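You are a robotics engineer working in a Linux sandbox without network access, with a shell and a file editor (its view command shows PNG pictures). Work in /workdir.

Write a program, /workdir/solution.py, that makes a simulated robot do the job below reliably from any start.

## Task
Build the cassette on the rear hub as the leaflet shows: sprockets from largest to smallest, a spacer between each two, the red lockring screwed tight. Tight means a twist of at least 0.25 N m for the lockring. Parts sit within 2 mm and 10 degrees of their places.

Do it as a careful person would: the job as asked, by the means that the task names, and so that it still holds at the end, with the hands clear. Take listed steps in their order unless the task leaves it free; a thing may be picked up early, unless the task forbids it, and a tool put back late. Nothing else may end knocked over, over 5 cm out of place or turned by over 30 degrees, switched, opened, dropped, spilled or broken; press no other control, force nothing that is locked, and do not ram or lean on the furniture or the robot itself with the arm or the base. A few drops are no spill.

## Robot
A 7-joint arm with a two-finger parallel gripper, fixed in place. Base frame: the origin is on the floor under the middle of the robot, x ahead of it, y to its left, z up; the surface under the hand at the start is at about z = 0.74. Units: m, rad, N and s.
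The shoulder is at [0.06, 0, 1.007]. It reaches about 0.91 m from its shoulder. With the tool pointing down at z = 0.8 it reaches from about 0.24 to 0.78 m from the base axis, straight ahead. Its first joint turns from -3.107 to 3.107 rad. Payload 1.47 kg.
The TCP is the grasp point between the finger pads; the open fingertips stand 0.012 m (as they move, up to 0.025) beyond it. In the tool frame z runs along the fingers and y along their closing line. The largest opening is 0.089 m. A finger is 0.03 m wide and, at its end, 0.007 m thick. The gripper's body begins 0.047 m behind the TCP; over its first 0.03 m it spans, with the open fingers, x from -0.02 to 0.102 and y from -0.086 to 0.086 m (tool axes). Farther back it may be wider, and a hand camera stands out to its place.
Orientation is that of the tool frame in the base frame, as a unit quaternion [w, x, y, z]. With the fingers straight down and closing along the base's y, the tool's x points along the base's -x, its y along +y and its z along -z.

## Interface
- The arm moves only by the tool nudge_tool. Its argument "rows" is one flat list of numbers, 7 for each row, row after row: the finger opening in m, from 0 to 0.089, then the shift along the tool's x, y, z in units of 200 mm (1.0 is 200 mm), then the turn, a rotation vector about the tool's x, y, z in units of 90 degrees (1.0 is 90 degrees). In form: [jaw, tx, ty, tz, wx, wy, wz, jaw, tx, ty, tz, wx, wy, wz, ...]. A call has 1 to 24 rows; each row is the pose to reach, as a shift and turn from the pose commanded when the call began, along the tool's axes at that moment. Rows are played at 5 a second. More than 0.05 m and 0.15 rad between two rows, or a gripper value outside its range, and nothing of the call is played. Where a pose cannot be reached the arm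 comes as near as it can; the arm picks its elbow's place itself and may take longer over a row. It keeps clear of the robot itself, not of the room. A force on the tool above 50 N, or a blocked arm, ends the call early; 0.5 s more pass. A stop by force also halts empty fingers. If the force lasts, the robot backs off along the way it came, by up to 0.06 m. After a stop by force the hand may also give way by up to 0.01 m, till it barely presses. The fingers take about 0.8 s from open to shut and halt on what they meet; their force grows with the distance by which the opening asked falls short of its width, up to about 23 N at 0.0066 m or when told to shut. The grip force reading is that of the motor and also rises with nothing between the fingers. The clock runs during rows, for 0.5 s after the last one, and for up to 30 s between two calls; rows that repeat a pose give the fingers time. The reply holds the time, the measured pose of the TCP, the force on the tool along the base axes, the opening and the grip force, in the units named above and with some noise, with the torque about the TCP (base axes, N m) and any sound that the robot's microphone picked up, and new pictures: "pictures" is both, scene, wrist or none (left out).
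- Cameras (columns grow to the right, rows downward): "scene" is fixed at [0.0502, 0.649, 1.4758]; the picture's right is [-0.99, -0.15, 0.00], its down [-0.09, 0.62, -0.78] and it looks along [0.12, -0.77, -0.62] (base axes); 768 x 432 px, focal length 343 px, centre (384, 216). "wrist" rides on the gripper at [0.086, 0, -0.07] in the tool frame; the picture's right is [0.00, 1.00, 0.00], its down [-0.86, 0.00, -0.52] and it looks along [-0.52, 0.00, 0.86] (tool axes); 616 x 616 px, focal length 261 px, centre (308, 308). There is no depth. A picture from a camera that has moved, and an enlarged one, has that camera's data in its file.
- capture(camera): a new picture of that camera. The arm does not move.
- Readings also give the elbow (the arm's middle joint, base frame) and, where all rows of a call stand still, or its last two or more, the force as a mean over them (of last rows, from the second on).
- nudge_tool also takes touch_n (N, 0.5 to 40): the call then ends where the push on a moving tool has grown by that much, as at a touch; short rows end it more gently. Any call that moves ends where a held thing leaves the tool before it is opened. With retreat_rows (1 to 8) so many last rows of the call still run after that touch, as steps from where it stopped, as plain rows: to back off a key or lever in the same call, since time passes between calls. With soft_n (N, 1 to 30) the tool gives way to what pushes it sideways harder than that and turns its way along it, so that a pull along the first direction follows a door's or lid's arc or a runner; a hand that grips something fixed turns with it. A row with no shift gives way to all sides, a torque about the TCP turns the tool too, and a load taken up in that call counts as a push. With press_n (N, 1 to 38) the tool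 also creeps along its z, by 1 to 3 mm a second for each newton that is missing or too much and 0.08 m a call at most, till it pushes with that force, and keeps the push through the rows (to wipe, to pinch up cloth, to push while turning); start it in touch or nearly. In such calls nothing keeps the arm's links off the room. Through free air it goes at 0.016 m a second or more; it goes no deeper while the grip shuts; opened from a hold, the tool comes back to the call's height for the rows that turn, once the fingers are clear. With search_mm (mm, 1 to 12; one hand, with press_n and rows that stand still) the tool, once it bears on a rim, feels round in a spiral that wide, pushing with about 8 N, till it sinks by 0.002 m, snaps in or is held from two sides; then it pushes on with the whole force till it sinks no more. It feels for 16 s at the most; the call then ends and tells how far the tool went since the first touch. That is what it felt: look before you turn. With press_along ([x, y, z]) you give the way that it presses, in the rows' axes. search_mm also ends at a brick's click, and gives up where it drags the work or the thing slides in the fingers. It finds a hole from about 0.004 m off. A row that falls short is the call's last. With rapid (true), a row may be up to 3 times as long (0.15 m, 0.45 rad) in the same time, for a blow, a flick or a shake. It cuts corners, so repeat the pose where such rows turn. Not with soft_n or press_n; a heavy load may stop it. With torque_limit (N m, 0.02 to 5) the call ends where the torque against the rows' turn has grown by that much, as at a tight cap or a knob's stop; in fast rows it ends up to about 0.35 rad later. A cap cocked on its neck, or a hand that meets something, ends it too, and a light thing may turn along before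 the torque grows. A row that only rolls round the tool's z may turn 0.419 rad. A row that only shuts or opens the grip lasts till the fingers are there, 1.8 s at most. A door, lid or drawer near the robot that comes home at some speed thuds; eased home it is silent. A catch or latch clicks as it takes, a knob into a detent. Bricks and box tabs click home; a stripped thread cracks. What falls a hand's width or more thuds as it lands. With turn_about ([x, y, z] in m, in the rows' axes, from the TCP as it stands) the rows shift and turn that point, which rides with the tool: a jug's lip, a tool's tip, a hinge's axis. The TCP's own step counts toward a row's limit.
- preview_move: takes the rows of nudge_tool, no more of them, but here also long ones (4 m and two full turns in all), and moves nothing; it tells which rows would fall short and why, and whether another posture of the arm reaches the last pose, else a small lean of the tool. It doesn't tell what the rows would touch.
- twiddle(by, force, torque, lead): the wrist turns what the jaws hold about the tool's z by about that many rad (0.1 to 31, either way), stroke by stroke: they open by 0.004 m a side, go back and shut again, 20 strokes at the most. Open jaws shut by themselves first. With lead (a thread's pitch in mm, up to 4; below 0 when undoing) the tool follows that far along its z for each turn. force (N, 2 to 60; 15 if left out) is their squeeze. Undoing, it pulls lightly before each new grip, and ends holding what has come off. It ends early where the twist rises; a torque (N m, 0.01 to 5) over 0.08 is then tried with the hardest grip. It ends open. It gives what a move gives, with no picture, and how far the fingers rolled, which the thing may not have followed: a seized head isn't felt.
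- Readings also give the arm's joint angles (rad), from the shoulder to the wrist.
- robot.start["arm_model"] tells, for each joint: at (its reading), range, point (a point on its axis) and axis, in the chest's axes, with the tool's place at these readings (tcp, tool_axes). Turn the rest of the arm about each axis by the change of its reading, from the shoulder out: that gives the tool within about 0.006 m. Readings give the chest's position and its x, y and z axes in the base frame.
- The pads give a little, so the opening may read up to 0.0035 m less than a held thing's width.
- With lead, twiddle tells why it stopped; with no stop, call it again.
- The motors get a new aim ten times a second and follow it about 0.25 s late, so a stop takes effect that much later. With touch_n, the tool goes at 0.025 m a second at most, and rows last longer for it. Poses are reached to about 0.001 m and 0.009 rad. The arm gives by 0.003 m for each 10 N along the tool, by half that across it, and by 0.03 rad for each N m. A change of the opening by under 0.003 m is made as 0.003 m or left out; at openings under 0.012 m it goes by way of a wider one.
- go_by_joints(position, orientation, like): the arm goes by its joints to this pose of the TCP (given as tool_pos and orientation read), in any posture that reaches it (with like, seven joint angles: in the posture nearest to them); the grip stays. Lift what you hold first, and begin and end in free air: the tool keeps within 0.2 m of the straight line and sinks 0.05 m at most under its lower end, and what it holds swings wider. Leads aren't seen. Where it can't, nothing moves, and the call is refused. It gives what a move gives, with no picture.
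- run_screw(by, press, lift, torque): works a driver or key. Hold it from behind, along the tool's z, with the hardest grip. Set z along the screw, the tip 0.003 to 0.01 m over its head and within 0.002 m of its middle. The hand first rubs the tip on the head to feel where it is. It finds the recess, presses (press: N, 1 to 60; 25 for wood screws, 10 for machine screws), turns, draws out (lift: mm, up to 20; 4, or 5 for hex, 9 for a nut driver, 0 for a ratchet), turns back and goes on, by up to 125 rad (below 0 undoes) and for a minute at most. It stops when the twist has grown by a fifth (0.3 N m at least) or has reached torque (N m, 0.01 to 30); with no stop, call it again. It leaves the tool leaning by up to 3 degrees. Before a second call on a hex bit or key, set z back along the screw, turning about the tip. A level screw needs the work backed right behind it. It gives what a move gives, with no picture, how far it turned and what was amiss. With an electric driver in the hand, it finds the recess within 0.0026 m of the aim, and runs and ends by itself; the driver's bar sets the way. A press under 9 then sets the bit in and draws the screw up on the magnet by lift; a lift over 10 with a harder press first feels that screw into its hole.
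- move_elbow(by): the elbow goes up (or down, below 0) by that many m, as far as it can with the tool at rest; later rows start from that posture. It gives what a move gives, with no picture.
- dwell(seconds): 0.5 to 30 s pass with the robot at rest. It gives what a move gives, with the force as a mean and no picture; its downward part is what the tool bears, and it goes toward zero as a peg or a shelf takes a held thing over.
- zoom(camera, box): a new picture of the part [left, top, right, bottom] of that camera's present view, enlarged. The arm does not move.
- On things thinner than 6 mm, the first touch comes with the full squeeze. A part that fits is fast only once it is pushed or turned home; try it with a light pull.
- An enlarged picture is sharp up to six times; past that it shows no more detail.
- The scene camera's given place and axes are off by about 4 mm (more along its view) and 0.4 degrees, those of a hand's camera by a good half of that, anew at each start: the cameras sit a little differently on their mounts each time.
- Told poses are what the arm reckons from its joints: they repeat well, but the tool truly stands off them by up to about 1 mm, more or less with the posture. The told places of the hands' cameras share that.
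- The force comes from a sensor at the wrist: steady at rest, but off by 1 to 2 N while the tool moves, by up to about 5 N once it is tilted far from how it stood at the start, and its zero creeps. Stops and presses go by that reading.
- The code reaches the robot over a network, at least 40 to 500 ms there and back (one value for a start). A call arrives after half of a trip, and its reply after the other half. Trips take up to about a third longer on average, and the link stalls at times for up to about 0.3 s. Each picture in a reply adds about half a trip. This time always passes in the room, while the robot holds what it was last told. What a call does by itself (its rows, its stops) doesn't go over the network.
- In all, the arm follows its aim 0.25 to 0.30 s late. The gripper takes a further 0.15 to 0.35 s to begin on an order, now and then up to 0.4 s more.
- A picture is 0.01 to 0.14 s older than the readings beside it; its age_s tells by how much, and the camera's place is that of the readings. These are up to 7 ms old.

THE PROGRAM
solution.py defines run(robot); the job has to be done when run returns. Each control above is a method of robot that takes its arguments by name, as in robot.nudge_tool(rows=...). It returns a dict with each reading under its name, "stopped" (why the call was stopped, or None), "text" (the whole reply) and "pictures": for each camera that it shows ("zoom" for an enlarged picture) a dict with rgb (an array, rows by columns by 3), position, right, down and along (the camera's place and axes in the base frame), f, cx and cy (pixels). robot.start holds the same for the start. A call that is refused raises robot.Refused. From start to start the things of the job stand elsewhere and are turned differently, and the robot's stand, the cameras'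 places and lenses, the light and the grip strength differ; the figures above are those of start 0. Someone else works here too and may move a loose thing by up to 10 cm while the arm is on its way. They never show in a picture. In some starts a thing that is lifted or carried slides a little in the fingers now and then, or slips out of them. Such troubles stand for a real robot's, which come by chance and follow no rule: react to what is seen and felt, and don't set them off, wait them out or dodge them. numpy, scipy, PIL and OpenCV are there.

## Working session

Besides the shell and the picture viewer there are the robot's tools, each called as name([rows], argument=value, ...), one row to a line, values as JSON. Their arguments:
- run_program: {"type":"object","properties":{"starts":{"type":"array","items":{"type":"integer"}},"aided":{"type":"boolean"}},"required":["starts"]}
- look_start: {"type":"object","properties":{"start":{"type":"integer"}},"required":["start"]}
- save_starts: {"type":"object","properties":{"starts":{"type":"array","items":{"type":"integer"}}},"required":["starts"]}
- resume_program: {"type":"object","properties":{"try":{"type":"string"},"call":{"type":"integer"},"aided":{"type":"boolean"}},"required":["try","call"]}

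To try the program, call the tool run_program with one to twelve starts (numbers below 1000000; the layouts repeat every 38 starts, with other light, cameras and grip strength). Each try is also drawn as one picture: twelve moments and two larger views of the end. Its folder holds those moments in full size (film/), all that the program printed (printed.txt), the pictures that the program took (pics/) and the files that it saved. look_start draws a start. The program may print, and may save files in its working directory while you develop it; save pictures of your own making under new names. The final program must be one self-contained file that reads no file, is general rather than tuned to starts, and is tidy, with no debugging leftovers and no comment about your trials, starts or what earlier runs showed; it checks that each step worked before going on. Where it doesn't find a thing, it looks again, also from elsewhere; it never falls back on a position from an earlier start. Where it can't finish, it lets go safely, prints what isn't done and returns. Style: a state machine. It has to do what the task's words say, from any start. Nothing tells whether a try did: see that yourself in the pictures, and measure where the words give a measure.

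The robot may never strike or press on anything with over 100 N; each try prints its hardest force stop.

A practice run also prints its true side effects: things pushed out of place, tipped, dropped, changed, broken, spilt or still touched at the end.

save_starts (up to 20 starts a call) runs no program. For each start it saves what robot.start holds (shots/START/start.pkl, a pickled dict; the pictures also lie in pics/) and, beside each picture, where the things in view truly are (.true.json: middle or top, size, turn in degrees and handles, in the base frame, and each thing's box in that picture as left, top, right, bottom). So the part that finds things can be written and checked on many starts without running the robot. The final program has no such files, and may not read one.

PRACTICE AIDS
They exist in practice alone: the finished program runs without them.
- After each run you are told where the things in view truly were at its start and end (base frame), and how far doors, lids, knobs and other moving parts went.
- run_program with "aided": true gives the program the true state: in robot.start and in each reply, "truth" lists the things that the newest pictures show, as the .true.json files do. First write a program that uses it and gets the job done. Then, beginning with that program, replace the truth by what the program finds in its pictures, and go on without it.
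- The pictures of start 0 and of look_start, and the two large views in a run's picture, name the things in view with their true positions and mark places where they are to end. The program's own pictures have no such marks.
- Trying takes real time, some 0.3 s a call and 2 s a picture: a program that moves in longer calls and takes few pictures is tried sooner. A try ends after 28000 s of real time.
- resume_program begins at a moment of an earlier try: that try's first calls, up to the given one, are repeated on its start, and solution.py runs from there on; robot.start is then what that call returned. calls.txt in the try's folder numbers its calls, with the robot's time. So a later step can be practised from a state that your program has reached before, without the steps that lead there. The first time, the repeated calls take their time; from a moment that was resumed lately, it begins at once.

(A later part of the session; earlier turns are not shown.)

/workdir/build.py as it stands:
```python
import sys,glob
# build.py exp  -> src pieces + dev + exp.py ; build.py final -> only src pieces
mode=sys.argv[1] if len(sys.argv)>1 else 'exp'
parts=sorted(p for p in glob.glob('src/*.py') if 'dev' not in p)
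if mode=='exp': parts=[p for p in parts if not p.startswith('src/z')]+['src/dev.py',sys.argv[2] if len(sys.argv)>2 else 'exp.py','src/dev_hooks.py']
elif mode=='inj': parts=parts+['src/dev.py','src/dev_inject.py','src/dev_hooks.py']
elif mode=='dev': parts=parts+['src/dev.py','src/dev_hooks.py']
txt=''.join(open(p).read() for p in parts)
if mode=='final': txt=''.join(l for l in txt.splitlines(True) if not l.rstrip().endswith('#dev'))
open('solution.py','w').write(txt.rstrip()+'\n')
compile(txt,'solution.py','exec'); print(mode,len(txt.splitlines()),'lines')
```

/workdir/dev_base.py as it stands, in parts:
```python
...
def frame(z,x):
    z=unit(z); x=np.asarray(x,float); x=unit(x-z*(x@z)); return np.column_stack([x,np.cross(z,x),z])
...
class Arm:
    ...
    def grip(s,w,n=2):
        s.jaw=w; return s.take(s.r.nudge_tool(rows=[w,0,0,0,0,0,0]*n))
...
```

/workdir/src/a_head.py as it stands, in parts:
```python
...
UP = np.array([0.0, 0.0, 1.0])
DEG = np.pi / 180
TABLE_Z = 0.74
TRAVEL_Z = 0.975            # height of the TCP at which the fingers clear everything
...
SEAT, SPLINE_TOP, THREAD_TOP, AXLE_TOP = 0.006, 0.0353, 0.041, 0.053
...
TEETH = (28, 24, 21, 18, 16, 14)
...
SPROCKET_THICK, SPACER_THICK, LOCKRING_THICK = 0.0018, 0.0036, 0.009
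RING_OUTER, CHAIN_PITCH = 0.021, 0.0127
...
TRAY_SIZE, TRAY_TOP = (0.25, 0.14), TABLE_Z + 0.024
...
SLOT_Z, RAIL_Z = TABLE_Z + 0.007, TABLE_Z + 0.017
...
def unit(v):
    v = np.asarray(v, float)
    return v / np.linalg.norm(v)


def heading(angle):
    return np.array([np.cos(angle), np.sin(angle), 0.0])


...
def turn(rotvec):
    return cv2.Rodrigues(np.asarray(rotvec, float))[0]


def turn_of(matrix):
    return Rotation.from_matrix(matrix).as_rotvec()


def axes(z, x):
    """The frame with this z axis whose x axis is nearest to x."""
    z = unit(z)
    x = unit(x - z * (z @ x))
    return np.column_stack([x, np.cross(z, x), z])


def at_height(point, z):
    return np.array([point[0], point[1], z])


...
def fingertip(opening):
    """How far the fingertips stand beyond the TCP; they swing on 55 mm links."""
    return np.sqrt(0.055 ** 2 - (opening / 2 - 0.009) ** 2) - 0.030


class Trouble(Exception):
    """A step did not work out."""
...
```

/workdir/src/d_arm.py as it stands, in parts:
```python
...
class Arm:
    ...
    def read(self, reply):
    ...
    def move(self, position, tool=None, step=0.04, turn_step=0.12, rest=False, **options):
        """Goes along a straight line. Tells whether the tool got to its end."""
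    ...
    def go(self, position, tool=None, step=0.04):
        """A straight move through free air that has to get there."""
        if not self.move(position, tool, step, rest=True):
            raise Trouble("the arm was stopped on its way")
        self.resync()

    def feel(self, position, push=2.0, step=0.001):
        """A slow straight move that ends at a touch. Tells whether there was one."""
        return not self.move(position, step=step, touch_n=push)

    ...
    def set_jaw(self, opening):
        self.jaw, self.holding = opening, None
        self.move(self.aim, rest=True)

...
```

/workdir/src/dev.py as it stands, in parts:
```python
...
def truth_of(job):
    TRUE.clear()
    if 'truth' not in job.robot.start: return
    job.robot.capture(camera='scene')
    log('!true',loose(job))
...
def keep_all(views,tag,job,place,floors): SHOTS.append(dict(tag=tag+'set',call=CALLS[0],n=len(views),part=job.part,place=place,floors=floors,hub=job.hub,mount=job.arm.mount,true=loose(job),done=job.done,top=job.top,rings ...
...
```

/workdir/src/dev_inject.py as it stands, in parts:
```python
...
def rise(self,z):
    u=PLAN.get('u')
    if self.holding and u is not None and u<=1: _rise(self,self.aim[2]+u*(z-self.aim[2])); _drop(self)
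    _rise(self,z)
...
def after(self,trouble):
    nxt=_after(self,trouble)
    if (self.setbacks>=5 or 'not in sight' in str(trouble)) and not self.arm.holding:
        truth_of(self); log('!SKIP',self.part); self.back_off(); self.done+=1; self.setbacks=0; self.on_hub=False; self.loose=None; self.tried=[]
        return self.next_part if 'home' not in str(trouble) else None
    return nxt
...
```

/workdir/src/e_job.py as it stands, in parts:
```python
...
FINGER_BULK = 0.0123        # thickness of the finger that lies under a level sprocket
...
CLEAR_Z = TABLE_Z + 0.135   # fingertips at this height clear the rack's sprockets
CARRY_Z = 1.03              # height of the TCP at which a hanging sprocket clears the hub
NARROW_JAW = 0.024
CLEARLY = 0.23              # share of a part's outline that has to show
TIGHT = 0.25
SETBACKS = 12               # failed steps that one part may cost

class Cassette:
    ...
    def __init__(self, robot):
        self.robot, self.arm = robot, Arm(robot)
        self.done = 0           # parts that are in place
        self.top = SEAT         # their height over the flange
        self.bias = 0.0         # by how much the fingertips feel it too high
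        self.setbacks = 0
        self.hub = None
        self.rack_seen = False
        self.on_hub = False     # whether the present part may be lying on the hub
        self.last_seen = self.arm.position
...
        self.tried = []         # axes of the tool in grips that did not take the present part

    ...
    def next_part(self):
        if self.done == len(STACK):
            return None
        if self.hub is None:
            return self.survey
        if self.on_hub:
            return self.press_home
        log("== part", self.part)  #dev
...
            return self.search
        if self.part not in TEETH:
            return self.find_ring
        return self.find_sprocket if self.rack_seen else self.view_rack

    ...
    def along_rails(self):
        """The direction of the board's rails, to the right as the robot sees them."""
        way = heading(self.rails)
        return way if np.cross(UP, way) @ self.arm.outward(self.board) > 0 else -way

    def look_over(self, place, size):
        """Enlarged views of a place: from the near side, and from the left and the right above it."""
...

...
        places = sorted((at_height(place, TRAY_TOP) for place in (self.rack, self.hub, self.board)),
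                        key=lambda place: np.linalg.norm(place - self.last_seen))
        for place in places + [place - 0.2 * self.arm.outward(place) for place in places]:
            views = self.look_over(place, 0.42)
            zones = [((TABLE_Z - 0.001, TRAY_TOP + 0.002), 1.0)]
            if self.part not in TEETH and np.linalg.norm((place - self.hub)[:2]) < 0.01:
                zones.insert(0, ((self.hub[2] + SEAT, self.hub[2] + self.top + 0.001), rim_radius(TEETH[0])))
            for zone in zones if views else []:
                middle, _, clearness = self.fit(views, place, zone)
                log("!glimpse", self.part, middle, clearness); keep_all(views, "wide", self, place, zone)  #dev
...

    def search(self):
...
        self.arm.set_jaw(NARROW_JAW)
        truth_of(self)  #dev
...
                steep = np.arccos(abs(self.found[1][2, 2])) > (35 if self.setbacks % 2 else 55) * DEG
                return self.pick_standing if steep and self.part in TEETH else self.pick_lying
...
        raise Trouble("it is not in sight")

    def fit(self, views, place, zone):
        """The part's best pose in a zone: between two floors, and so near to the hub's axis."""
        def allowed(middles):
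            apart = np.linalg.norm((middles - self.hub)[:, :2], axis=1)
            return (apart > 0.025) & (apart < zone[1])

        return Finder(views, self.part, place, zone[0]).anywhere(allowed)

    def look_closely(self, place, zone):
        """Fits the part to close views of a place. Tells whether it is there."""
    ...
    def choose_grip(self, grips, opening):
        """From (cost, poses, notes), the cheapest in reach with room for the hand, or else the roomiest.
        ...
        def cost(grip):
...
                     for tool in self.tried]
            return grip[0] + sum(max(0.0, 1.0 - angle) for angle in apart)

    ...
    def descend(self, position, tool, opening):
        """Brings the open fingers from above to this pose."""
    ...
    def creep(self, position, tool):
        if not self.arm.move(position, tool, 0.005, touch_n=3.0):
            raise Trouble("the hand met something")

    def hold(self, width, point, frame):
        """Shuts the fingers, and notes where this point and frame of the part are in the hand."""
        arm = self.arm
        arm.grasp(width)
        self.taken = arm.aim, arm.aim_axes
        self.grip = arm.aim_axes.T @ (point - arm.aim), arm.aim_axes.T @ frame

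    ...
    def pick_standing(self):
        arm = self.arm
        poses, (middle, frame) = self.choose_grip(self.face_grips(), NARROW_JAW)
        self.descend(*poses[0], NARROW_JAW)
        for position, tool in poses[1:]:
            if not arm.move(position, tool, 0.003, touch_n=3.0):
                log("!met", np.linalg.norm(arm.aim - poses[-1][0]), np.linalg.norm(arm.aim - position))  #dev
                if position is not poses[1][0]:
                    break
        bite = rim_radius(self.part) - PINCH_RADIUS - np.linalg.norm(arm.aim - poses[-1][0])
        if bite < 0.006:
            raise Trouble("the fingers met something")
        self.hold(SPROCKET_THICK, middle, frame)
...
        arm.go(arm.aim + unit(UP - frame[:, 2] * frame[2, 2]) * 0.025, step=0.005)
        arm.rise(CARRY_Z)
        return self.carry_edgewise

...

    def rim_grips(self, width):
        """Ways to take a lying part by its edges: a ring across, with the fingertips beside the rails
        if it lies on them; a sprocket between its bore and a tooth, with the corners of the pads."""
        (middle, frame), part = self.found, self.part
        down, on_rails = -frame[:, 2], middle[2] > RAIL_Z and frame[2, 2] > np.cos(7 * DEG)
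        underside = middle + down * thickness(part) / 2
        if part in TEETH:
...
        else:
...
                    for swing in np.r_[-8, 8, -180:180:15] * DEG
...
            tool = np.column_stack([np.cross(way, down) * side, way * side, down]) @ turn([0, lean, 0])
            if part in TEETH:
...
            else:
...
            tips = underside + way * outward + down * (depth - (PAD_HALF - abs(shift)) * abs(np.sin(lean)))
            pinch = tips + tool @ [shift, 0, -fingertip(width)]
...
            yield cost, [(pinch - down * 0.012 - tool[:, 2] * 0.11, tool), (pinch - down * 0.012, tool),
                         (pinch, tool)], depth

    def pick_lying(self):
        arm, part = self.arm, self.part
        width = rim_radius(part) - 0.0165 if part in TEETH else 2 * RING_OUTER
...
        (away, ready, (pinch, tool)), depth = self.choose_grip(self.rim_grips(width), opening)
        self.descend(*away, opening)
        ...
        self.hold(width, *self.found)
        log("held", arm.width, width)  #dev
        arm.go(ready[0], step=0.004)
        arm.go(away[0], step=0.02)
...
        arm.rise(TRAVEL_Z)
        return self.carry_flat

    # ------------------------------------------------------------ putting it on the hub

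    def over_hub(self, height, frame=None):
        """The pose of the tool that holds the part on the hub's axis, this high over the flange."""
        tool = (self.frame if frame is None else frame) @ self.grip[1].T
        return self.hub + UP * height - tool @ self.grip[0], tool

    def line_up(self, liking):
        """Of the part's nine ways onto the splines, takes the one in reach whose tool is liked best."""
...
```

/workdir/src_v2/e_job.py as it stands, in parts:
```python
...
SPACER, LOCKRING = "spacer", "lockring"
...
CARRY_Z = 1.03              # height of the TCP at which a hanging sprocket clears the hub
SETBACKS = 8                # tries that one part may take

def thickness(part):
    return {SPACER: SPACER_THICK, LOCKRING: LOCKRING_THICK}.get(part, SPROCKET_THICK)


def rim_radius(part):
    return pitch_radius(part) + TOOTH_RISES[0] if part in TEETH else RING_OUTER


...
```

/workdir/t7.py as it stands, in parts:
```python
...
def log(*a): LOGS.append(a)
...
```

```bash
cd /workdir && python3 - <<'E'
p='src/e_job.py'; s=open(p).read()
def rep(a,b):
    global s
    assert s.count(a)==1,(s.count(a),a); s=s.replace(a,b)
rep('''PAD_HALF, PAD_CORNER = 0.015, 0.0125    # from a pad's middle to its side, and to where its corner bears
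''','''PAD_HALF = 0.015            # half the width of a finger
''')
rep("SETBACKS = 8 ","SETBACKS = 12")
rep('''        self.tried = []         # axes''','''        self.loose = None       # the place and zone where the present part was found astray
        self.tried = []         # axes''')
rep('''        log("== part", self.part)  #dev
''','''        log("== part", self.part)  #dev
        if self.loose:
            return self.search
''')
a=s.index('    def search(self):'); b=s.index('    def fit(self, views')
s=s[:a]+'''    def glimpses(self):
        """Places, with their zones, where the part seems to be: round the trays and the hub, then nearer by."""
        if self.loose:
            yield self.loose
        places = sorted((at_height(place, TRAY_TOP) for place in (self.rack, self.hub, self.board)),
                        key=lambda place: np.linalg.norm(place - self.last_seen))
        for place in places + [place - 0.2 * self.arm.outward(place) for place in places]:
            views = self.look_over(place, 0.42)
            zones = [((TABLE_Z - 0.001, TRAY_TOP + 0.002), 1.0)]
            if self.part not in TEETH and np.linalg.norm((place - self.hub)[:2]) < 0.01:
                zones.insert(0, ((self.hub[2] + SEAT, self.hub[2] + self.top + 0.001), rim_radius(TEETH[0])))
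            for zone in zones if views else []:
                middle, _, clearness = self.fit(views, place, zone)
                log("!glimpse", self.part, middle, clearness); keep_all(views, "wide", self, place, zone)  #dev
                if clearness > CLEARLY / 2:
                    yield middle, zone

    def search(self):
        """Looks for a part that is not where it was."""
        self.arm.set_jaw(NARROW_JAW)
        truth_of(self)  #dev
        for place, zone in self.glimpses():
            if self.look_closely(place, zone):
                self.loose = self.found[0], zone
                steep = np.arccos(abs(self.found[1][2, 2])) > (35 if self.setbacks % 2 else 55) * DEG
                return self.pick_standing if steep and self.part in TEETH else self.pick_lying
        self.loose, self.on_hub = None, True
        raise Trouble("it is not in sight")

'''+s[b:]
rep('''            apart = [np.linalg.norm(turn_of(grip[1][0][1].T @ tool)) for tool in self.tried]
''','''            apart = [min(np.linalg.norm(turn_of(grip[1][0][1].T @ (tool * [flip, flip, 1]))) for flip in (1, -1))
                     for tool in self.tried]
''')
a=s.index('    def rim_grips(self'); b=s.index('    # ------------------------------------------------------------ putting it on the hub')
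s=s[:a]+'''    def over_trays(self, points):
        """Whether any of these points lies over the rack or the board."""
        return any((abs((points - middle) @ turn(UP * yaw))[:, :2] < np.array(TRAY_SIZE) / 2 + 0.004).all(1).any()
                   for middle, yaw in ((self.rack, self.rack_yaw), (self.board, self.rails)))

    def rim_grips(self, width):
        """Ways to take a lying part by its edges: a ring across, with the fingertips beside the rails
        if it lies on them; a sprocket between its bore and a tooth, with the corners of the pads."""
        (middle, frame), part = self.found, self.part
        down, on_rails = -frame[:, 2], middle[2] > RAIL_Z and frame[2, 2] > np.cos(7 * DEG)
        underside = middle + down * thickness(part) / 2
        if part in TEETH:
            ways = [(-0.3 * way[2], way) for way in (frame @ heading(2 * np.pi * k / part) for k in range(part))]
            leans, sides, depth, outward = (-45, -35, -25, 25, 35, 45), (1, -1), 0.002, rim_radius(part) - width / 2
        else:
            ways = [(0.01 * abs(swing) + 0.22 * on_rails * (abs(np.sin(swing)) > 0.2) + 2 * abs(way[2]), way)
                    for swing in np.r_[-8, 8, -180:180:15] * DEG
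                    for way in [axes(down, turn(UP * swing) @ self.along_rails())[:, 1]]]
            leans, sides, depth, outward = range(-36, 37, 6), (1,), 0.0016 if part == LOCKRING else 0.004, 0.0
        for (cost, way), lean, side in product(ways, np.array(leans) * DEG, sides):
            tool = np.column_stack([np.cross(way, down) * side, way * side, down]) @ turn([0, lean, 0])
            if part in TEETH:
                shift = np.sign(lean) * PAD_HALF
            else:
                shift = np.clip(np.sin(lean) * (0.025 if on_rails else 0.06), -0.0125, 0.0125)
                cost += 0.5 * abs(lean)
            tips = underside + way * outward + down * (depth - (PAD_HALF - abs(shift)) * abs(np.sin(lean)))
            pinch = tips + tool @ [shift, 0, -fingertip(width)]
            cost += np.arccos(-tool[2, 2].clip(-1)) - 0.1 * tool[:, 2] @ self.arm.outward(middle)
            if underside[2] < TABLE_Z + 0.003:
                corners = product((-PAD_HALF, PAD_HALF), (-width / 2 - 0.015, width / 2 + 0.015), (0.0, 0.022))
                cost += self.over_trays(pinch + np.array(list(corners)) @ tool.T)
            yield cost, [(pinch - down * 0.012 - tool[:, 2] * 0.11, tool), (pinch - down * 0.012, tool),
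                         (pinch, tool)], depth

    def pick_lying(self):
        arm, part = self.arm, self.part
        width = rim_radius(part) - 0.0165 if part in TEETH else 2 * RING_OUTER
        opening = width + (0.008 if part in TEETH else 0.01)
        (away, ready, (pinch, tool)), depth = self.choose_grip(self.rim_grips(width), opening)
        self.descend(*away, opening)
        self.creep(*ready)
        if arm.feel(pinch, 2.5, 0.001):
            swing = fingertip(width) - fingertip(opening)
            log("!floor", np.linalg.norm(pinch - arm.aim) + swing - depth)  #dev
            if np.linalg.norm(pinch - arm.aim) + swing - depth > max(0.0028, thickness(part) - 0.0015):
                raise Trouble("the fingers met something")
            arm.move(arm.aim + unit(pinch - ready[0]) * (0.0015 if part in TEETH else 0.001 - swing))
        self.hold(width, *self.found)
        log("held", arm.width, width)  #dev
        arm.go(ready[0], step=0.004)
        arm.go(away[0], step=0.02)
        self.loose, self.tried = None, []
        arm.rise(TRAVEL_Z)
        return self.carry_flat

'''+s[b:]
rep('''        self.hold(SPROCKET_THICK, middle, frame)
        self.tried = []
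''','''        self.hold(SPROCKET_THICK, middle, frame)
        self.loose, self.tried = None, []
''')
open(p,'w').write(s)
p='src/dev_inject.py'; s=open(p).read()
rep("self.on_hub=False","self.on_hub=False; self.loose=None; self.tried=[]")
open(p,'w').write(s)
E
python3 build.py dev && timeout 550 python3 t7.py 2>&1 | tail -8 | cut -c1-200
```

```text
dev 1439 lines
16 28:l12,s-1 lo:l6,s8 1s
18 lo:l6,s8 1s
22 sp:l6,s0 lo:l6,s0 1s
25 24:l18,s1 21:l7,s0 1s
26 lo:l12,s8 1s
29 sp:l6,s0 lo:l12,s0 1s
30 sp:l0,s-75 1s
33 lo:l6,s0 1s
```

run_program(starts=[80,84,88,90,92,97,98,101,102,105,106,109])

```text
start 80: the program ran to its end; ended at 1207 s after 539 calls; force stops 0; side effects: none; picture: runs/047_start80/film.png
truly, at the start (base frame, m): twenty-eight tooth sprocket middle [0.725, -0.084, 0.806], turned -109.0 degrees; sprocket spacer middle [0.485, -0.336, 0.759], turned -61.0 degrees; twenty-four tooth sprocket middle [0.766, 0.034, 0.798], turned -109.0 degrees; sprocket spacer middle [0.521, -0.402, 0.759], turned -61.0 degrees; twenty-one tooth sprocket middle [0.719, 0.051, 0.793], turned -109.0 degrees; sprocket spacer middle [0.557, -0.468, 0.759], turned -61.0 degrees; eighteen tooth sprocket middle [0.679, -0.068, 0.787], turned -109.0 degrees; sprocket spacer middle [0.551, -0.3, 0.759], turned -61.0 degrees; sixteen tooth sprocket middle [0.633, -0.052, 0.783], turned -109.0 degrees; sprocket spacer middle [0.587, -0.365, 0.759], turned -61.0 degrees; fourteen tooth sprocket middle [0.674, 0.066, 0.779], turned -109.0 degrees; lockring middle [0.624, -0.431, 0.761], turned -61.0 degrees
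truly, at the end (base frame, m): twenty-eight tooth sprocket middle [0.66, -0.25, 0.859], turned 110.0 degrees; twenty-four tooth sprocket middle [0.66, -0.25, 0.864], turned 110.0 degrees; twenty-one tooth sprocket middle [0.66, -0.25, 0.87], turned 110.0 degrees; eighteen tooth sprocket middle [0.66, -0.25, 0.875], turned 110.0 degrees; sixteen tooth sprocket middle [0.66, -0.25, 0.881], turned 109.0 degrees; fourteen tooth sprocket middle [0.66, -0.25, 0.886], turned 108.0 degrees; lockring middle [0.66, -0.25, 0.892], turned -8.0 degrees; spacer board middle [0.555, -0.385, 0.748], turned -61.0 degrees; leaflet middle [0.949, -0.308, 0.873], turned -98.0 degrees; sprocket rack middle [0.699, -0.011, 0.751], turned -109.0 degrees
spacer: it does not go home
spacer: it does not go home
The cassette is built and its lockring is tight.

start 84: the program ran to its end; ended at 1078 s after 438 calls; force stops 0; side effects: none; picture: runs/047_start84/film.png
truly, at the start (base frame, m): twenty-eight tooth sprocket middle [0.522, -0.105, 0.806], turned -120.0 degrees; sprocket spacer middle [0.578, -0.306, 0.759], turned -116.0 degrees; twenty-four tooth sprocket middle [0.584, 0.004, 0.798], turned -120.0 degrees; sprocket spacer middle [0.545, -0.374, 0.759], turned -116.0 degrees; twenty-one tooth sprocket middle [0.541, 0.028, 0.793], turned -120.0 degrees; sprocket spacer middle [0.513, -0.442, 0.759], turned -116.0 degrees; eighteen tooth sprocket middle [0.48, -0.081, 0.787], turned -120.0 degrees; sprocket spacer middle [0.646, -0.339, 0.759], turned -116.0 degrees; sixteen tooth sprocket middle [0.437, -0.057, 0.783], turned -119.0 degrees; sprocket spacer middle [0.614, -0.407, 0.759], turned -116.0 degrees; fourteen tooth sprocket middle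 [0.499, 0.052, 0.779], turned -119.0 degrees; lockring middle [0.582, -0.475, 0.761], turned -116.0 degrees
truly, at the end (base frame, m): twenty-eight tooth sprocket middle [0.61, -0.15, 0.859], turned 149.0 degrees; twenty-four tooth sprocket middle [0.61, -0.15, 0.864], turned 149.0 degrees; twenty-one tooth sprocket middle [0.61, -0.15, 0.87], turned 150.0 degrees; eighteen tooth sprocket middle [0.61, -0.15, 0.875], turned 149.0 degrees; sixteen tooth sprocket middle [0.61, -0.15, 0.881], turned 149.0 degrees; fourteen tooth sprocket middle [0.61, -0.149, 0.886], turned 147.0 degrees; lockring middle [0.61, -0.15, 0.892], turned -11.0 degrees; sprocket rack middle [0.51, -0.029, 0.751], turned -119.0 degrees; leaflet middle [0.852, -0.196, 0.873], turned -81.0 degrees; spacer board middle [0.58, -0.391, 0.748], turned -116.0 degrees
The cassette is built and its lockring is tight.

start 88: the program ran to its end; ended at 1034 s after 437 calls; force stops 0; side effects: none; picture: runs/047_start88/film.png
truly, at the start (base frame, m): twenty-eight tooth sprocket middle [0.516, -0.095, 0.806], turned -126.0 degrees; sprocket spacer middle [0.516, -0.285, 0.759], turned -98.0 degrees; twenty-four tooth sprocket middle [0.589, 0.007, 0.798], turned -126.0 degrees; sprocket spacer middle [0.505, -0.359, 0.759], turned -98.0 degrees; twenty-one tooth sprocket middle [0.549, 0.036, 0.793], turned -126.0 degrees; sprocket spacer middle [0.494, -0.433, 0.759], turned -98.0 degrees; eighteen tooth sprocket middle [0.476, -0.066, 0.787], turned -126.0 degrees; sprocket spacer middle [0.591, -0.296, 0.759], turned -98.0 degrees; sixteen tooth sprocket middle [0.437, -0.038, 0.783], turned -126.0 degrees; sprocket spacer middle [0.58, -0.37, 0.759], turned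 -98.0 degrees; fourteen tooth sprocket middle [0.51, 0.064, 0.779], turned -126.0 degrees; lockring middle [0.57, -0.444, 0.761], turned -98.0 degrees; sprocket rack middle [0.513, -0.018, 0.751], turned -126.0 degrees
truly, at the end (base frame, m): twenty-eight tooth sprocket middle [0.61, -0.15, 0.859], turned 150.0 degrees; twenty-four tooth sprocket middle [0.61, -0.15, 0.864], turned 151.0 degrees; twenty-one tooth sprocket middle [0.61, -0.15, 0.87], turned 150.0 degrees; eighteen tooth sprocket middle [0.61, -0.15, 0.875], turned 151.0 degrees; sixteen tooth sprocket middle [0.61, -0.15, 0.881], turned 151.0 degrees; fourteen tooth sprocket middle [0.61, -0.15, 0.886], turned 148.0 degrees; lockring middle [0.61, -0.15, 0.892], turned 35.0 degrees; sprocket rack middle [0.511, -0.018, 0.751], turned -126.0 degrees; leaflet middle [0.875, -0.229, 0.873], turned -103.0 degrees; spacer board middle [0.543, -0.365, 0.748], turned -98.0 degrees
The cassette is built and its lockring is tight.

start 90: the program ran to its end; ended at 1302 s after 577 calls; force stops 0; side effects: none; picture: runs/047_start90/film.png
truly, at the start (base frame, m): twenty-eight tooth sprocket middle [0.527, 0.427, 0.806], turned -105.0 degrees; sprocket spacer middle [0.53, 0.221, 0.759], turned -89.0 degrees; twenty-four tooth sprocket middle [0.559, 0.548, 0.798], turned -105.0 degrees; sprocket spacer middle [0.531, 0.146, 0.759], turned -89.0 degrees; twenty-one tooth sprocket middle [0.511, 0.56, 0.793], turned -105.0 degrees; sprocket spacer middle [0.531, 0.071, 0.759], turned -89.0 degrees; eighteen tooth sprocket middle [0.48, 0.439, 0.787], turned -105.0 degrees; sprocket spacer middle [0.606, 0.222, 0.759], turned -89.0 degrees; sixteen tooth sprocket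 middle [0.433, 0.452, 0.783], turned -105.0 degrees; sprocket spacer middle [0.607, 0.147, 0.759], turned -89.0 degrees; fourteen tooth sprocket middle [0.465, 0.573, 0.779], turned -105.0 degrees; lockring middle [0.608, 0.072, 0.761], turned -89.0 degrees; sprocket rack middle [0.497, 0.497, 0.751], turned -105.0 degrees
truly, at the end (base frame, m): twenty-eight tooth sprocket middle [0.61, 0.4, 0.859], turned -170.0 degrees; twenty-four tooth sprocket middle [0.61, 0.4, 0.864], turned -170.0 degrees; twenty-one tooth sprocket middle [0.61, 0.4, 0.87], turned -170.0 degrees; eighteen tooth sprocket middle [0.61, 0.401, 0.875], turned -169.0 degrees; sixteen tooth sprocket middle [0.61, 0.4, 0.881], turned -172.0 degrees; fourteen tooth sprocket middle [0.61, 0.4, 0.886], turned -168.0 degrees; lockring middle [0.61, 0.4, 0.892], turned 62.0 degrees; sprocket rack middle [0.496, 0.497, 0.751], turned -105.0 degrees; leaflet middle [0.849, 0.389, 0.873], turned -74.0 degrees; spacer board middle [0.572, 0.15, 0.748], turned -90.0 degrees
spacer: the fingers met something
spacer: the fingers met something
spacer: the fingers met something
spacer: the fingers met something
spacer: the fingers met something
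spacer: the fingers met something
14-tooth sprocket: it slipped out of the fingers
The cassette is built and its lockring is tight.

start 92: the program ran to its end; ended at 1241 s after 521 calls; force stops 0; side effects: none; picture: runs/047_start92/film.png
truly, at the start (base frame, m): twenty-eight tooth sprocket middle [0.8, 0.073, 0.806], turned -64.0 degrees; sprocket spacer middle [0.607, -0.296, 0.759], turned -122.0 degrees; twenty-four tooth sprocket middle [0.745, 0.185, 0.798], turned -64.0 degrees; sprocket spacer middle [0.567, -0.36, 0.759], turned -122.0 degrees; twenty-one tooth sprocket middle [0.701, 0.163, 0.793], turned -64.0 degrees; sprocket spacer middle [0.527, -0.423, 0.759], turned -122.0 degrees; eighteen tooth sprocket middle [0.757, 0.051, 0.787], turned -64.0 degrees; sprocket spacer middle [0.671, -0.337, 0.759], turned -122.0 degrees; sixteen tooth sprocket middle [0.713, 0.03, 0.783], turned -63.0 degrees; sprocket spacer middle [0.632, -0.4, 0.759], turned -122.0 degrees; fourteen tooth sprocket middle [0.658, 0.142, 0.779], turned -63.0 degrees; lockring middle [0.592, -0.464, 0.761], turned -122.0 degrees
truly, at the end (base frame, m): twenty-eight tooth sprocket middle [0.71, -0.15, 0.859], turned 109.0 degrees; twenty-four tooth sprocket middle [0.71, -0.15, 0.864], turned 150.0 degrees; twenty-one tooth sprocket middle [0.71, -0.15, 0.87], turned 151.0 degrees; eighteen tooth sprocket middle [0.71, -0.149, 0.875], turned 151.0 degrees; sixteen tooth sprocket middle [0.71, -0.15, 0.881], turned 149.0 degrees; fourteen tooth sprocket middle [0.71, -0.15, 0.886], turned 147.0 degrees; lockring middle [0.71, -0.15, 0.892], turned -14.0 degrees; leaflet middle [0.98, -0.135, 0.873], turned -93.0 degrees; sprocket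 rack middle [0.73, 0.105, 0.751], turned -64.0 degrees; spacer board middle [0.6, -0.38, 0.748], turned -122.0 degrees
16-tooth sprocket: the arm was stopped on its way
16-tooth sprocket: the arm was stopped on its way
16-tooth sprocket: the arm was stopped on its way
The cassette is built and its lockring is tight.

start 97: the program ran to its end; ended at 1376 s after 574 calls; force stops 0; side effects: none; picture: runs/047_start97/film.png
truly, at the start (base frame, m): twenty-eight tooth sprocket middle [0.315, 0.596, 0.806], turned -11.0 degrees; sprocket spacer middle [0.49, 0.312, 0.759], turned -41.0 degrees; twenty-four tooth sprocket middle [0.192, 0.618, 0.798], turned -11.0 degrees; sprocket spacer middle [0.547, 0.263, 0.759], turned -41.0 degrees; twenty-one tooth sprocket middle [0.183, 0.569, 0.793], turned -11.0 degrees; sprocket spacer middle [0.604, 0.214, 0.759], turned -41.0 degrees; eighteen tooth sprocket middle [0.306, 0.547, 0.787], turned -11.0 degrees; sprocket spacer middle [0.54, 0.369, 0.759], turned -41.0 degrees; sixteen tooth sprocket middle [0.298, 0.5, 0.783], turned -10.0 degrees; sprocket spacer middle [0.596, 0.32, 0.759], turned -41.0 degrees; fourteen tooth sprocket middle [0.175, 0.522, 0.779], turned -10.0 degrees; lockring middle [0.653, 0.272, 0.761], turned -41.0 degrees
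truly, at the end (base frame, m): twenty-eight tooth sprocket middle [0.502, 0.502, 0.859], turned -165.0 degrees; twenty-four tooth sprocket middle [0.502, 0.502, 0.864], turned -165.0 degrees; twenty-one tooth sprocket middle [0.502, 0.502, 0.87], turned -165.0 degrees; eighteen tooth sprocket middle [0.502, 0.502, 0.875], turned -165.0 degrees; sixteen tooth sprocket middle [0.502, 0.502, 0.881], turned -166.0 degrees; fourteen tooth sprocket middle [0.502, 0.502, 0.886], turned -163.0 degrees; lockring middle [0.502, 0.502, 0.892], turned 67.0 degrees; leaflet middle [0.649, 0.669, 0.873], turned -35.0 degrees; spacer board middle [0.572, 0.292, 0.748], turned -41.0 degrees; sprocket rack middle [0.247, 0.56, 0.751], turned -10.0 degrees
spacer: it does not go home
spacer: it does not go home
The cassette is built and its lockring is tight.

start 98: the program ran to its end; ended at 1119 s after 495 calls; force stops 0; side effects: none; picture: runs/047_start98/film.png
truly, at the start (base frame, m): twenty-eight tooth sprocket middle [0.487, -0.457, 0.806], turned -108.0 degrees; sprocket spacer middle [0.149, -0.561, 0.759], turned -103.0 degrees; twenty-four tooth sprocket middle [0.524, -0.338, 0.798], turned -108.0 degrees; sprocket spacer middle [0.133, -0.635, 0.759], turned -103.0 degrees; twenty-one tooth sprocket middle [0.477, -0.323, 0.793], turned -108.0 degrees; sprocket spacer middle [0.116, -0.708, 0.759], turned -103.0 degrees; eighteen tooth sprocket middle [0.44, -0.442, 0.787], turned -108.0 degrees; sprocket spacer middle [0.224, -0.578, 0.759], turned -103.0 degrees; sixteen tooth sprocket middle [0.394, -0.428, 0.783], turned -107.0 degrees; sprocket spacer middle [0.207, -0.652, 0.759], turned -103.0 degrees; fourteen tooth sprocket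 middle [0.431, -0.309, 0.779], turned -107.0 degrees; lockring middle [0.19, -0.725, 0.761], turned -103.0 degrees; spacer board middle [0.17, -0.643, 0.748], turned -103.0 degrees
truly, at the end (base frame, m): twenty-eight tooth sprocket middle [0.361, -0.573, 0.859], turned 105.0 degrees; twenty-four tooth sprocket middle [0.361, -0.573, 0.864], turned 105.0 degrees; twenty-one tooth sprocket middle [0.361, -0.573, 0.87], turned 105.0 degrees; eighteen tooth sprocket middle [0.361, -0.573, 0.875], turned 105.0 degrees; sixteen tooth sprocket middle [0.361, -0.573, 0.881], turned 105.0 degrees; fourteen tooth sprocket middle [0.36, -0.573, 0.886], turned 105.0 degrees; lockring middle [0.361, -0.573, 0.892], turned -71.0 degrees; leaflet middle [0.56, -0.76, 0.873], turned -145.0 degrees; spacer board middle [0.17, -0.643, 0.748], turned -103.0 degrees; sprocket rack middle [0.457, -0.385, 0.751], turned -107.0 degrees
The cassette is built and its lockring is tight.

start 101: the program ran to its end; ended at 1071 s after 448 calls; force stops 0; side effects: none; picture: runs/047_start101/film.png
truly, at the start (base frame, m): twenty-eight tooth sprocket middle [0.758, 0.112, 0.806], turned -110.0 degrees; sprocket spacer middle [0.595, -0.162, 0.759], turned -122.0 degrees; twenty-four tooth sprocket middle [0.801, 0.229, 0.798], turned -110.0 degrees; sprocket spacer middle [0.555, -0.225, 0.759], turned -122.0 degrees; twenty-one tooth sprocket middle [0.754, 0.246, 0.793], turned -110.0 degrees; sprocket spacer middle [0.515, -0.289, 0.759], turned -122.0 degrees; eighteen tooth sprocket middle [0.712, 0.128, 0.787], turned -110.0 degrees; sprocket spacer middle [0.659, -0.203, 0.759], turned -122.0 degrees; sixteen tooth sprocket middle [0.667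, 0.144, 0.783], turned -110.0 degrees; sprocket spacer middle [0.619, -0.266, 0.759], turned -122.0 degrees; fourteen tooth sprocket middle [0.709, 0.262, 0.779], turned -110.0 degrees; lockring middle [0.579, -0.329, 0.761], turned -122.0 degrees
truly, at the end (base frame, m): twenty-eight tooth sprocket middle [0.66, -0.05, 0.859], turned 150.0 degrees; twenty-four tooth sprocket middle [0.66, -0.05, 0.864], turned 150.0 degrees; twenty-one tooth sprocket middle [0.66, -0.05, 0.87], turned 150.0 degrees; eighteen tooth sprocket middle [0.66, -0.05, 0.875], turned 150.0 degrees; sixteen tooth sprocket middle [0.66, -0.05, 0.881], turned 150.0 degrees; fourteen tooth sprocket middle [0.66, -0.05, 0.886], turned 147.0 degrees; lockring middle [0.66, -0.05, 0.892], turned -14.0 degrees; spacer board middle [0.587, -0.246, 0.748], turned -122.0 degrees; sprocket rack middle [0.734, 0.184, 0.751], turned -110.0 degrees; leaflet middle [0.968, -0.134, 0.873], turned -95.0 degrees
The cassette is built and its lockring is tight.

start 102: the program ran to its end; ended at 1060 s after 441 calls; force stops 0; side effects: none; picture: runs/047_start102/film.png
truly, at the start (base frame, m): twenty-eight tooth sprocket middle [0.554, 0.007, 0.806], turned -108.0 degrees; sprocket spacer middle [0.552, -0.325, 0.759], turned -93.0 degrees; twenty-four tooth sprocket middle [0.592, 0.126, 0.798], turned -108.0 degrees; sprocket spacer middle [0.549, -0.4, 0.759], turned -93.0 degrees; twenty-one tooth sprocket middle [0.544, 0.141, 0.793], turned -108.0 degrees; sprocket spacer middle [0.545, -0.475, 0.759], turned -93.0 degrees; eighteen tooth sprocket middle [0.507, 0.022, 0.787], turned -108.0 degrees; sprocket spacer middle [0.628, -0.329, 0.759], turned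 -93.0 degrees; sixteen tooth sprocket middle [0.461, 0.036, 0.783], turned -107.0 degrees; sprocket spacer middle [0.624, -0.404, 0.759], turned -93.0 degrees; fourteen tooth sprocket middle [0.498, 0.155, 0.779], turned -107.0 degrees; lockring middle [0.621, -0.479, 0.761], turned -93.0 degrees
truly, at the end (base frame, m): twenty-eight tooth sprocket middle [0.61, -0.15, 0.859], turned 150.0 degrees; twenty-four tooth sprocket middle [0.61, -0.15, 0.864], turned 150.0 degrees; twenty-one tooth sprocket middle [0.61, -0.15, 0.87], turned 150.0 degrees; eighteen tooth sprocket middle [0.61, -0.15, 0.875], turned 150.0 degrees; sixteen tooth sprocket middle [0.61, -0.15, 0.881], turned 151.0 degrees; fourteen tooth sprocket middle [0.61, -0.15, 0.886], turned 151.0 degrees; lockring middle [0.61, -0.15, 0.892], turned -16.0 degrees; leaflet middle [0.836, -0.237, 0.873], turned -90.0 degrees; sprocket rack middle [0.527, 0.078, 0.751], turned -107.0 degrees; spacer board middle [0.587, -0.402, 0.748], turned -93.0 degrees
The cassette is built and its lockring is tight.

start 105: the program ran to its end; ended at 1150 s after 471 calls; force stops 0; side effects: none; picture: runs/047_start105/film.png
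truly, at the start (base frame, m): twenty-eight tooth sprocket middle [0.584, 0.023, 0.806], turned -80.0 degrees; sprocket spacer middle [0.53, -0.348, 0.759], turned -65.0 degrees; twenty-four tooth sprocket middle [0.561, 0.146, 0.798], turned -80.0 degrees; sprocket spacer middle [0.562, -0.416, 0.759], turned -65.0 degrees; twenty-one tooth sprocket middle [0.512, 0.136, 0.793], turned -80.0 degrees; sprocket spacer middle [0.594, -0.484, 0.759], turned -65.0 degrees; eighteen tooth sprocket middle [0.536, 0.014, 0.787], turned -80.0 degrees; sprocket spacer middle [0.598, -0.315, 0.759], turned -65.0 degrees; sixteen tooth sprocket middle [0.488, 0.005, 0.783], turned -79.0 degrees; sprocket spacer middle [0.631, -0.383, 0.759], turned -65.0 degrees; fourteen tooth sprocket middle [0.465, 0.128, 0.779], turned -79.0 degrees; lockring middle [0.663, -0.451, 0.761], turned -65.0 degrees
truly, at the end (base frame, m): twenty-eight tooth sprocket middle [0.66, -0.15, 0.859], turned 150.0 degrees; twenty-four tooth sprocket middle [0.66, -0.15, 0.864], turned 148.0 degrees; twenty-one tooth sprocket middle [0.66, -0.15, 0.87], turned 149.0 degrees; eighteen tooth sprocket middle [0.66, -0.15, 0.875], turned 148.0 degrees; sixteen tooth sprocket middle [0.66, -0.15, 0.881], turned -12.0 degrees; fourteen tooth sprocket middle [0.66, -0.15, 0.886], turned 150.0 degrees; lockring middle [0.66, -0.15, 0.892], turned -15.0 degrees; leaflet middle [0.941, -0.145, 0.873], turned -88.0 degrees; spacer board middle [0.596, -0.399, 0.748], turned -65.0 degrees; sprocket rack middle [0.525, 0.073, 0.751], turned -79.0 degrees
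16-tooth sprocket: it slipped out of the fingers
The cassette is built and its lockring is tight.

start 106: the program ran to its end; ended at 1132 s after 467 calls; force stops 0; side effects: none; picture: runs/047_start106/film.png
truly, at the start (base frame, m): twenty-eight tooth sprocket middle [0.565, 0.08, 0.806], turned -118.0 degrees; sprocket spacer middle [0.482, -0.083, 0.759], turned -64.0 degrees; twenty-four tooth sprocket middle [0.623, 0.191, 0.798], turned -118.0 degrees; sprocket spacer middle [0.515, -0.151, 0.759], turned -64.0 degrees; twenty-one tooth sprocket middle [0.579, 0.214, 0.793], turned -118.0 degrees; sprocket spacer middle [0.547, -0.218, 0.759], turned -64.0 degrees; eighteen tooth sprocket middle [0.521, 0.103, 0.787], turned -118.0 degrees; sprocket spacer middle [0.55, -0.05, 0.759], turned -64.0 degrees; sixteen tooth sprocket middle [0.479, 0.125, 0.783], turned -118.0 degrees; sprocket spacer middle [0.583, -0.117, 0.759], turned -64.0 degrees; fourteen tooth sprocket middle [0.537, 0.236, 0.779], turned -118.0 degrees; lockring middle [0.616, -0.185, 0.761], turned -64.0 degrees; spacer board middle [0.549, -0.134, 0.748], turned -64.0 degrees
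truly, at the end (base frame, m): twenty-eight tooth sprocket middle [0.66, 0.0, 0.859], turned 150.0 degrees; twenty-four tooth sprocket middle [0.66, 0.0, 0.864], turned 150.0 degrees; twenty-one tooth sprocket middle [0.66, 0.0, 0.87], turned 150.0 degrees; eighteen tooth sprocket middle [0.66, 0.0, 0.875], turned 150.0 degrees; sixteen tooth sprocket middle [0.66, 0.0, 0.881], turned 150.0 degrees; fourteen tooth sprocket middle [0.66, 0.0, 0.886], turned 150.0 degrees; lockring middle [0.66, 0.0, 0.892], turned 16.0 degrees; leaflet middle [0.863, -0.105, 0.873], turned -90.0 degrees; spacer board middle [0.552, -0.137, 0.748], turned -64.0 degrees; sprocket rack middle [0.545, 0.158, 0.751], turned -118.0 degrees
The cassette is built and its lockring is tight.

start 109: the program ran to its end; ended at 1165 s after 493 calls; force stops 0; side effects: none; picture: runs/047_start109/film.png
truly, at the start (base frame, m): twenty-eight tooth sprocket middle [0.606, 0.037, 0.806], turned -61.0 degrees; sprocket spacer middle [0.553, -0.305, 0.759], turned -104.0 degrees; twenty-four tooth sprocket middle [0.545, 0.146, 0.798], turned -61.0 degrees; sprocket spacer middle [0.534, -0.377, 0.759], turned -104.0 degrees; twenty-one tooth sprocket middle [0.502, 0.121, 0.793], turned -61.0 degrees; sprocket spacer middle [0.516, -0.45, 0.759], turned -104.0 degrees; eighteen tooth sprocket middle [0.564, 0.013, 0.787], turned -61.0 degrees; sprocket spacer middle [0.627, -0.324, 0.759], turned -104.0 degrees; sixteen tooth sprocket middle [0.521, -0.011, 0.783], turned -60.0 degrees; sprocket spacer middle [0.608, -0.396, 0.759], turned -104.0 degrees; fourteen tooth sprocket middle [0.46, 0.098, 0.779], turned -60.0 degrees; lockring middle [0.59, -0.469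, 0.761], turned -104.0 degrees
truly, at the end (base frame, m): twenty-eight tooth sprocket middle [0.61, -0.15, 0.859], turned 150.0 degrees; twenty-four tooth sprocket middle [0.61, -0.15, 0.865], turned 149.0 degrees; twenty-one tooth sprocket middle [0.61, -0.15, 0.869], turned 151.0 degrees; eighteen tooth sprocket middle [0.61, -0.15, 0.874], turned 149.0 degrees; sprocket spacer middle [0.651, -0.167, 0.867], turned 34.0 degrees; sixteen tooth sprocket middle [0.61, -0.15, 0.88], turned 148.0 degrees; fourteen tooth sprocket middle [0.61, -0.15, 0.885], turned 148.0 degrees; lockring middle [0.61, -0.15, 0.891], turned -4.0 degrees; leaflet middle [0.868, -0.092, 0.873], turned -77.0 degrees; sprocket rack middle [0.535, 0.066, 0.751], turned -60.0 degrees; spacer board middle [0.571, -0.387, 0.748], turned -104.0 degrees
lockring: it is not tight
The cassette is built and its lockring is tight.
```

```bash
cd /workdir && python3 rep.py 047 90 | cut -c1-1500
```

```text
047_start80 |28 |s [60]!floor 0.0004 slid(-2,-2,0) low42.8 slid(3,-0,0) slid(-3,0,0) low42.4 gap22.5 gap25.6 gap19.0 gap22.0 gap19.8 gap21.2 gap24.5 [129]TROUBLE press_home it does not go home [ 0.6595 -0.2503 0.9382] 256.6 gap22.2 gap25.1 gap19.1 gap22.3 gap18.7 gap21.5 gap21.2 [166]TROUBLE press_home it does not go home [ 0.6592 -0.2494 0.9366] 338.1 |24 |s |21 |s |18 |s |16 |s low36.1 |14 |L slid(0,-0,0) slid(0,-0,0) slid(0,-0,0) low43.6 gap3.1 twid( 14) twid(['the', 'twist', 'at', 'the'] 5) tw0.59/28N [538]lockring top 0.0091
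047_start84 |28 |s |24 |s |21 |s |18 |s |16 |s low35.8 |14 |L slid(1,1,0) slid(0,1,0) slid(0,1,0) low42.9 gap3.3 twid( 14) twid(['the', 'twist', 'at', 'the'] 5) tw0.51/27N [437]lockring top 0.0089
047_start88 |28 |s low35.3 |24 slid(-2,0,-0) low34.0 |s |21 |s slid(-2,-0,0) |18 |s |16 |s low36.3 |14 |L slid(-1,0,0) slid(-1,0,0) slid(-1,0,0) low42.7 gap3.5 twid( 14) twid(['the', 'twist', 'at', 'the'] 4) tw0.33/20N [436]lockring top 0.0092
047_start90 |28 |s |24 |s |21 |s [182]!glimpse spacer [0.4168 0.4082 0.7503] 0.2299 [186]!close spacer [0.4203 0.4096 0.7466] 15.3889 0.1972 [192]!glimpse spacer [0.5624 0.3608 0.8778] 0.1592 [196]!close spacer [0.5771 0.3836 0.8883] 70.0524 0.113 [196]!glimpse spacer [0.6067 0.2212 0.7573] 0.6503 [200]!close spacer [0.6063 0.2214 0.7553] 4.2009 0.6017 [205]!floor 0.0033 [205]TROUBLE pick_lying the fingers met something [0.6048 0.2205 0.7791] 431.5 |s [213]!close spacer [0.6061 0.2215 0.7555] 0.6415 0.6814 [217]!floor 0.0026 |18 |s [284]!glimpse spacer [0.534 0.1493 0.7555] 0.5753 [288]!close spacer [0.5343 0.1496 0.7548] 0.3923 0.6463 [304]!axle not felt |16 slid(-1,0,4) |s [347]!glimpse spacer [0.5345 0.0743 0.7558] 0.5676 [351]!close spacer [0.5348 0.0744 0.7557] 2.2838 0.6065 [356]!floor 0.0033 [356]TROUBLE pick_lying the fingers met something [0.5343 0.075 0.7795] 763.0 |s [364]!close spacer [0.5346 0.0745 0.7555] 1.4387 0.6243 [368]!floor 0.0031 [368]TROUBLE pick_lying the fingers met something [0.5346 0.0746 0.7791] 790.4 |s [376]!close spacer [0.535 0.0746 0.7554] 2.3805 0.6518 [380]!floor 0.0029 [380]TROUBLE pick_lying the fingers met something [0.5341 0.0747 0.7788] 819.2 |s [388]!close spacer [0.5346 0.0743 0.7559] 2.7987 0.6569 [392]!floor 0.003 [392]TROUBLE pick_lying the fingers met something [0.5337 0.0744 0.7794] 846.9 |s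 [400]!close spacer [0.5347 0.0745 0.7555] 1.6988 0.6898 [404]!floor 0.0032 [404]TROUBLE pick_lying the fingers met something [0.5344 0.0745 
047_start92 |28 |s |24 |s |21 |s |18 slid(2,-0,-0) |s |16 [289]TROUBLE carry_edgewise the arm was stopped on its way [0.7037 0.0214 1.0295] 667.1 |16 [310]TROUBLE carry_edgewise the arm was stopped on its way [0.7008 0.0171 1.0297] 714.7 |16 [331]TROUBLE carry_edgewise the arm was stopped on its way [0.7045 0.0199 1.0299] 760.8 |16 |s low35.9 |14 |L slid(0,0,0) slid(0,0,0) slid(0,0,0) low42.9 gap2.9 twid( 14) twid(['the', 'twist', 'at', 'the'] 5) tw0.47/26N [520]lockring top 0.009
047_start97 |28 slid(1,-0,2) |s |24 slid(-3,0,4) low34.4 |s low35.5 gap17.0 gap20.3 gap14.7 gap15.7 gap13.2 gap12.1 gap18.7 [175]TROUBLE press_home it does not go home [0.5025 0.5026 0.9372] 390.6 gap14.4 gap17.0 gap15.7 gap12.0 gap16.7 gap13.1 gap15.9 [213]TROUBLE press_home it does not go home [0.5035 0.503 0.936 ] 479.7 gap12.1 gap15.8 gap15.2 gap12.4 gap11.6 |21 |s slid(2,1,0) low37.5 gap7.4 gap10.8 gap8.0 gap6.5 gap12.1 gap6.2 |18 slid(2,0,4) |s |16 |s low36.6 |14 |L slid(1,1,0) slid(1,1,0) slid(1,1,0) low43.7 gap3.4 twid( 14) twid(['the', 'twist', 'at', 'the'] 5) tw0.51/27N [573]lockring top 0.0091
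047_start98 |28 [33]on the axle slid(1,-0,3) |s |24 |s |21 slid(4,-0,-3) low38.7 |s slid(-3,0,0) slid(3,0,0) slid(-0,-0,0) low37.6 gap6.3 gap10.6 gap8.0 gap6.6 |18 slid(2,-0,2) |s low33.8 gap3.4 gap6.7 gap8.6 |16 |s low36.2 |14 |L slid(0,1,0) slid(0,1,0) slid(0,1,0) low43.6 gap3.2 twid( 14) twid(['the', 'twist', 'at', 'the'] 5) tw0.52/28N [494]lockring top 0.0092
047_start101 |28 |s slid(2,0,0) |24 |s slid(2,-0,0) |21 low40.5 |s |18 |s low34.1 |16 |s low35.9 |14 |L slid(3,-1,0) slid(3,-0,0) slid(2,-0,0) low43.1 gap3.0 twid( 14) twid(['the', 'twist', 'at', 'the'] 5) tw0.43/27N [447]lockring top 0.0089
047_start102 |28 |s |24 |s |21 |s |18 |s |16 |s low36.2 |14 |L low41.7 slid(1,1,0) low41.7 gap3.6 twid( 14) twid(['the', 'twist', 'at', 'the'] 5) tw0.39/19N [440]lockring top 0.0093
047_start105 |28 slid(2,-0,-2) |s |24 low39.6 |s |21 slid(2,0,-2) low39.6 |s |18 slid(2,-0,-1) low39.8 |s |16 [273]TROUBLE pick_standing it slipped out of the fingers [0.4872 0.0029 1.0083] 647.0 |16 [283]!glimpse 16 [ 0.4429 -0.0041 0.7488] 0.6779 [287]!close 16 [ 0.4426 -0.0042 0.748 ] 7.1405 0.6996 low43.6 gap11.0 |s low35.6 |14 slid(3,0,-1) |L slid(2,2,0) low42.1 slid(-1,-1,-0) slid(-0,-0,-0) slid(-1,-0,-0) low42.3 gap3.2 twid( 14) twid(['the', 'twist', 'at', 'the'] 5) tw0.41/27N [470]lockring top 0.0089
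047_start106 |28 |s [58]!floor 0.0002 slid(1,-3,0) slid(-1,1,0) slid(-0,2,0) low42.1 gap22.3 gap17.0 |24 slid(-0,-0,4) |s |21 |s |18 |s |16 |s low36.2 |14 |L slid(-0,-1,-0) slid(-0,-1,-0) slid(-0,-1,-0) low43.1 gap3.2 twid( 14) twid(['the', 'twist', 'at', 'the'] 6) tw0.43/22N [466]lockring top 0.009
047_start109 |28 gap1.0 |s low35.2 |24 |s slid(0,-0,0) slid(0,2,0) slid(-1,-3,0) low37.9 gap-3.7 |21 |s low35.8 gap-1.5 |18 |s gap-1.6 |16 |s low36.8 gap-1.8 |14 |L slid(-0,-0,-0) slid(-0,-0,-0) slid(-0,0,-0) low43.8 gap3.3 twid( 14) twid(['the', 'twist', 'at', 'the'] 10) tw0.24/26N [446]TROUBLE prove_lockring it is not tight [ 0.6102 -0.1495 0.9369] 1074.9 gap-0.9 gap-1.1 twid(['the', 'twist', 'at', 'the'] 0) tw0.36/28N [492]lockring top 0.0079
```

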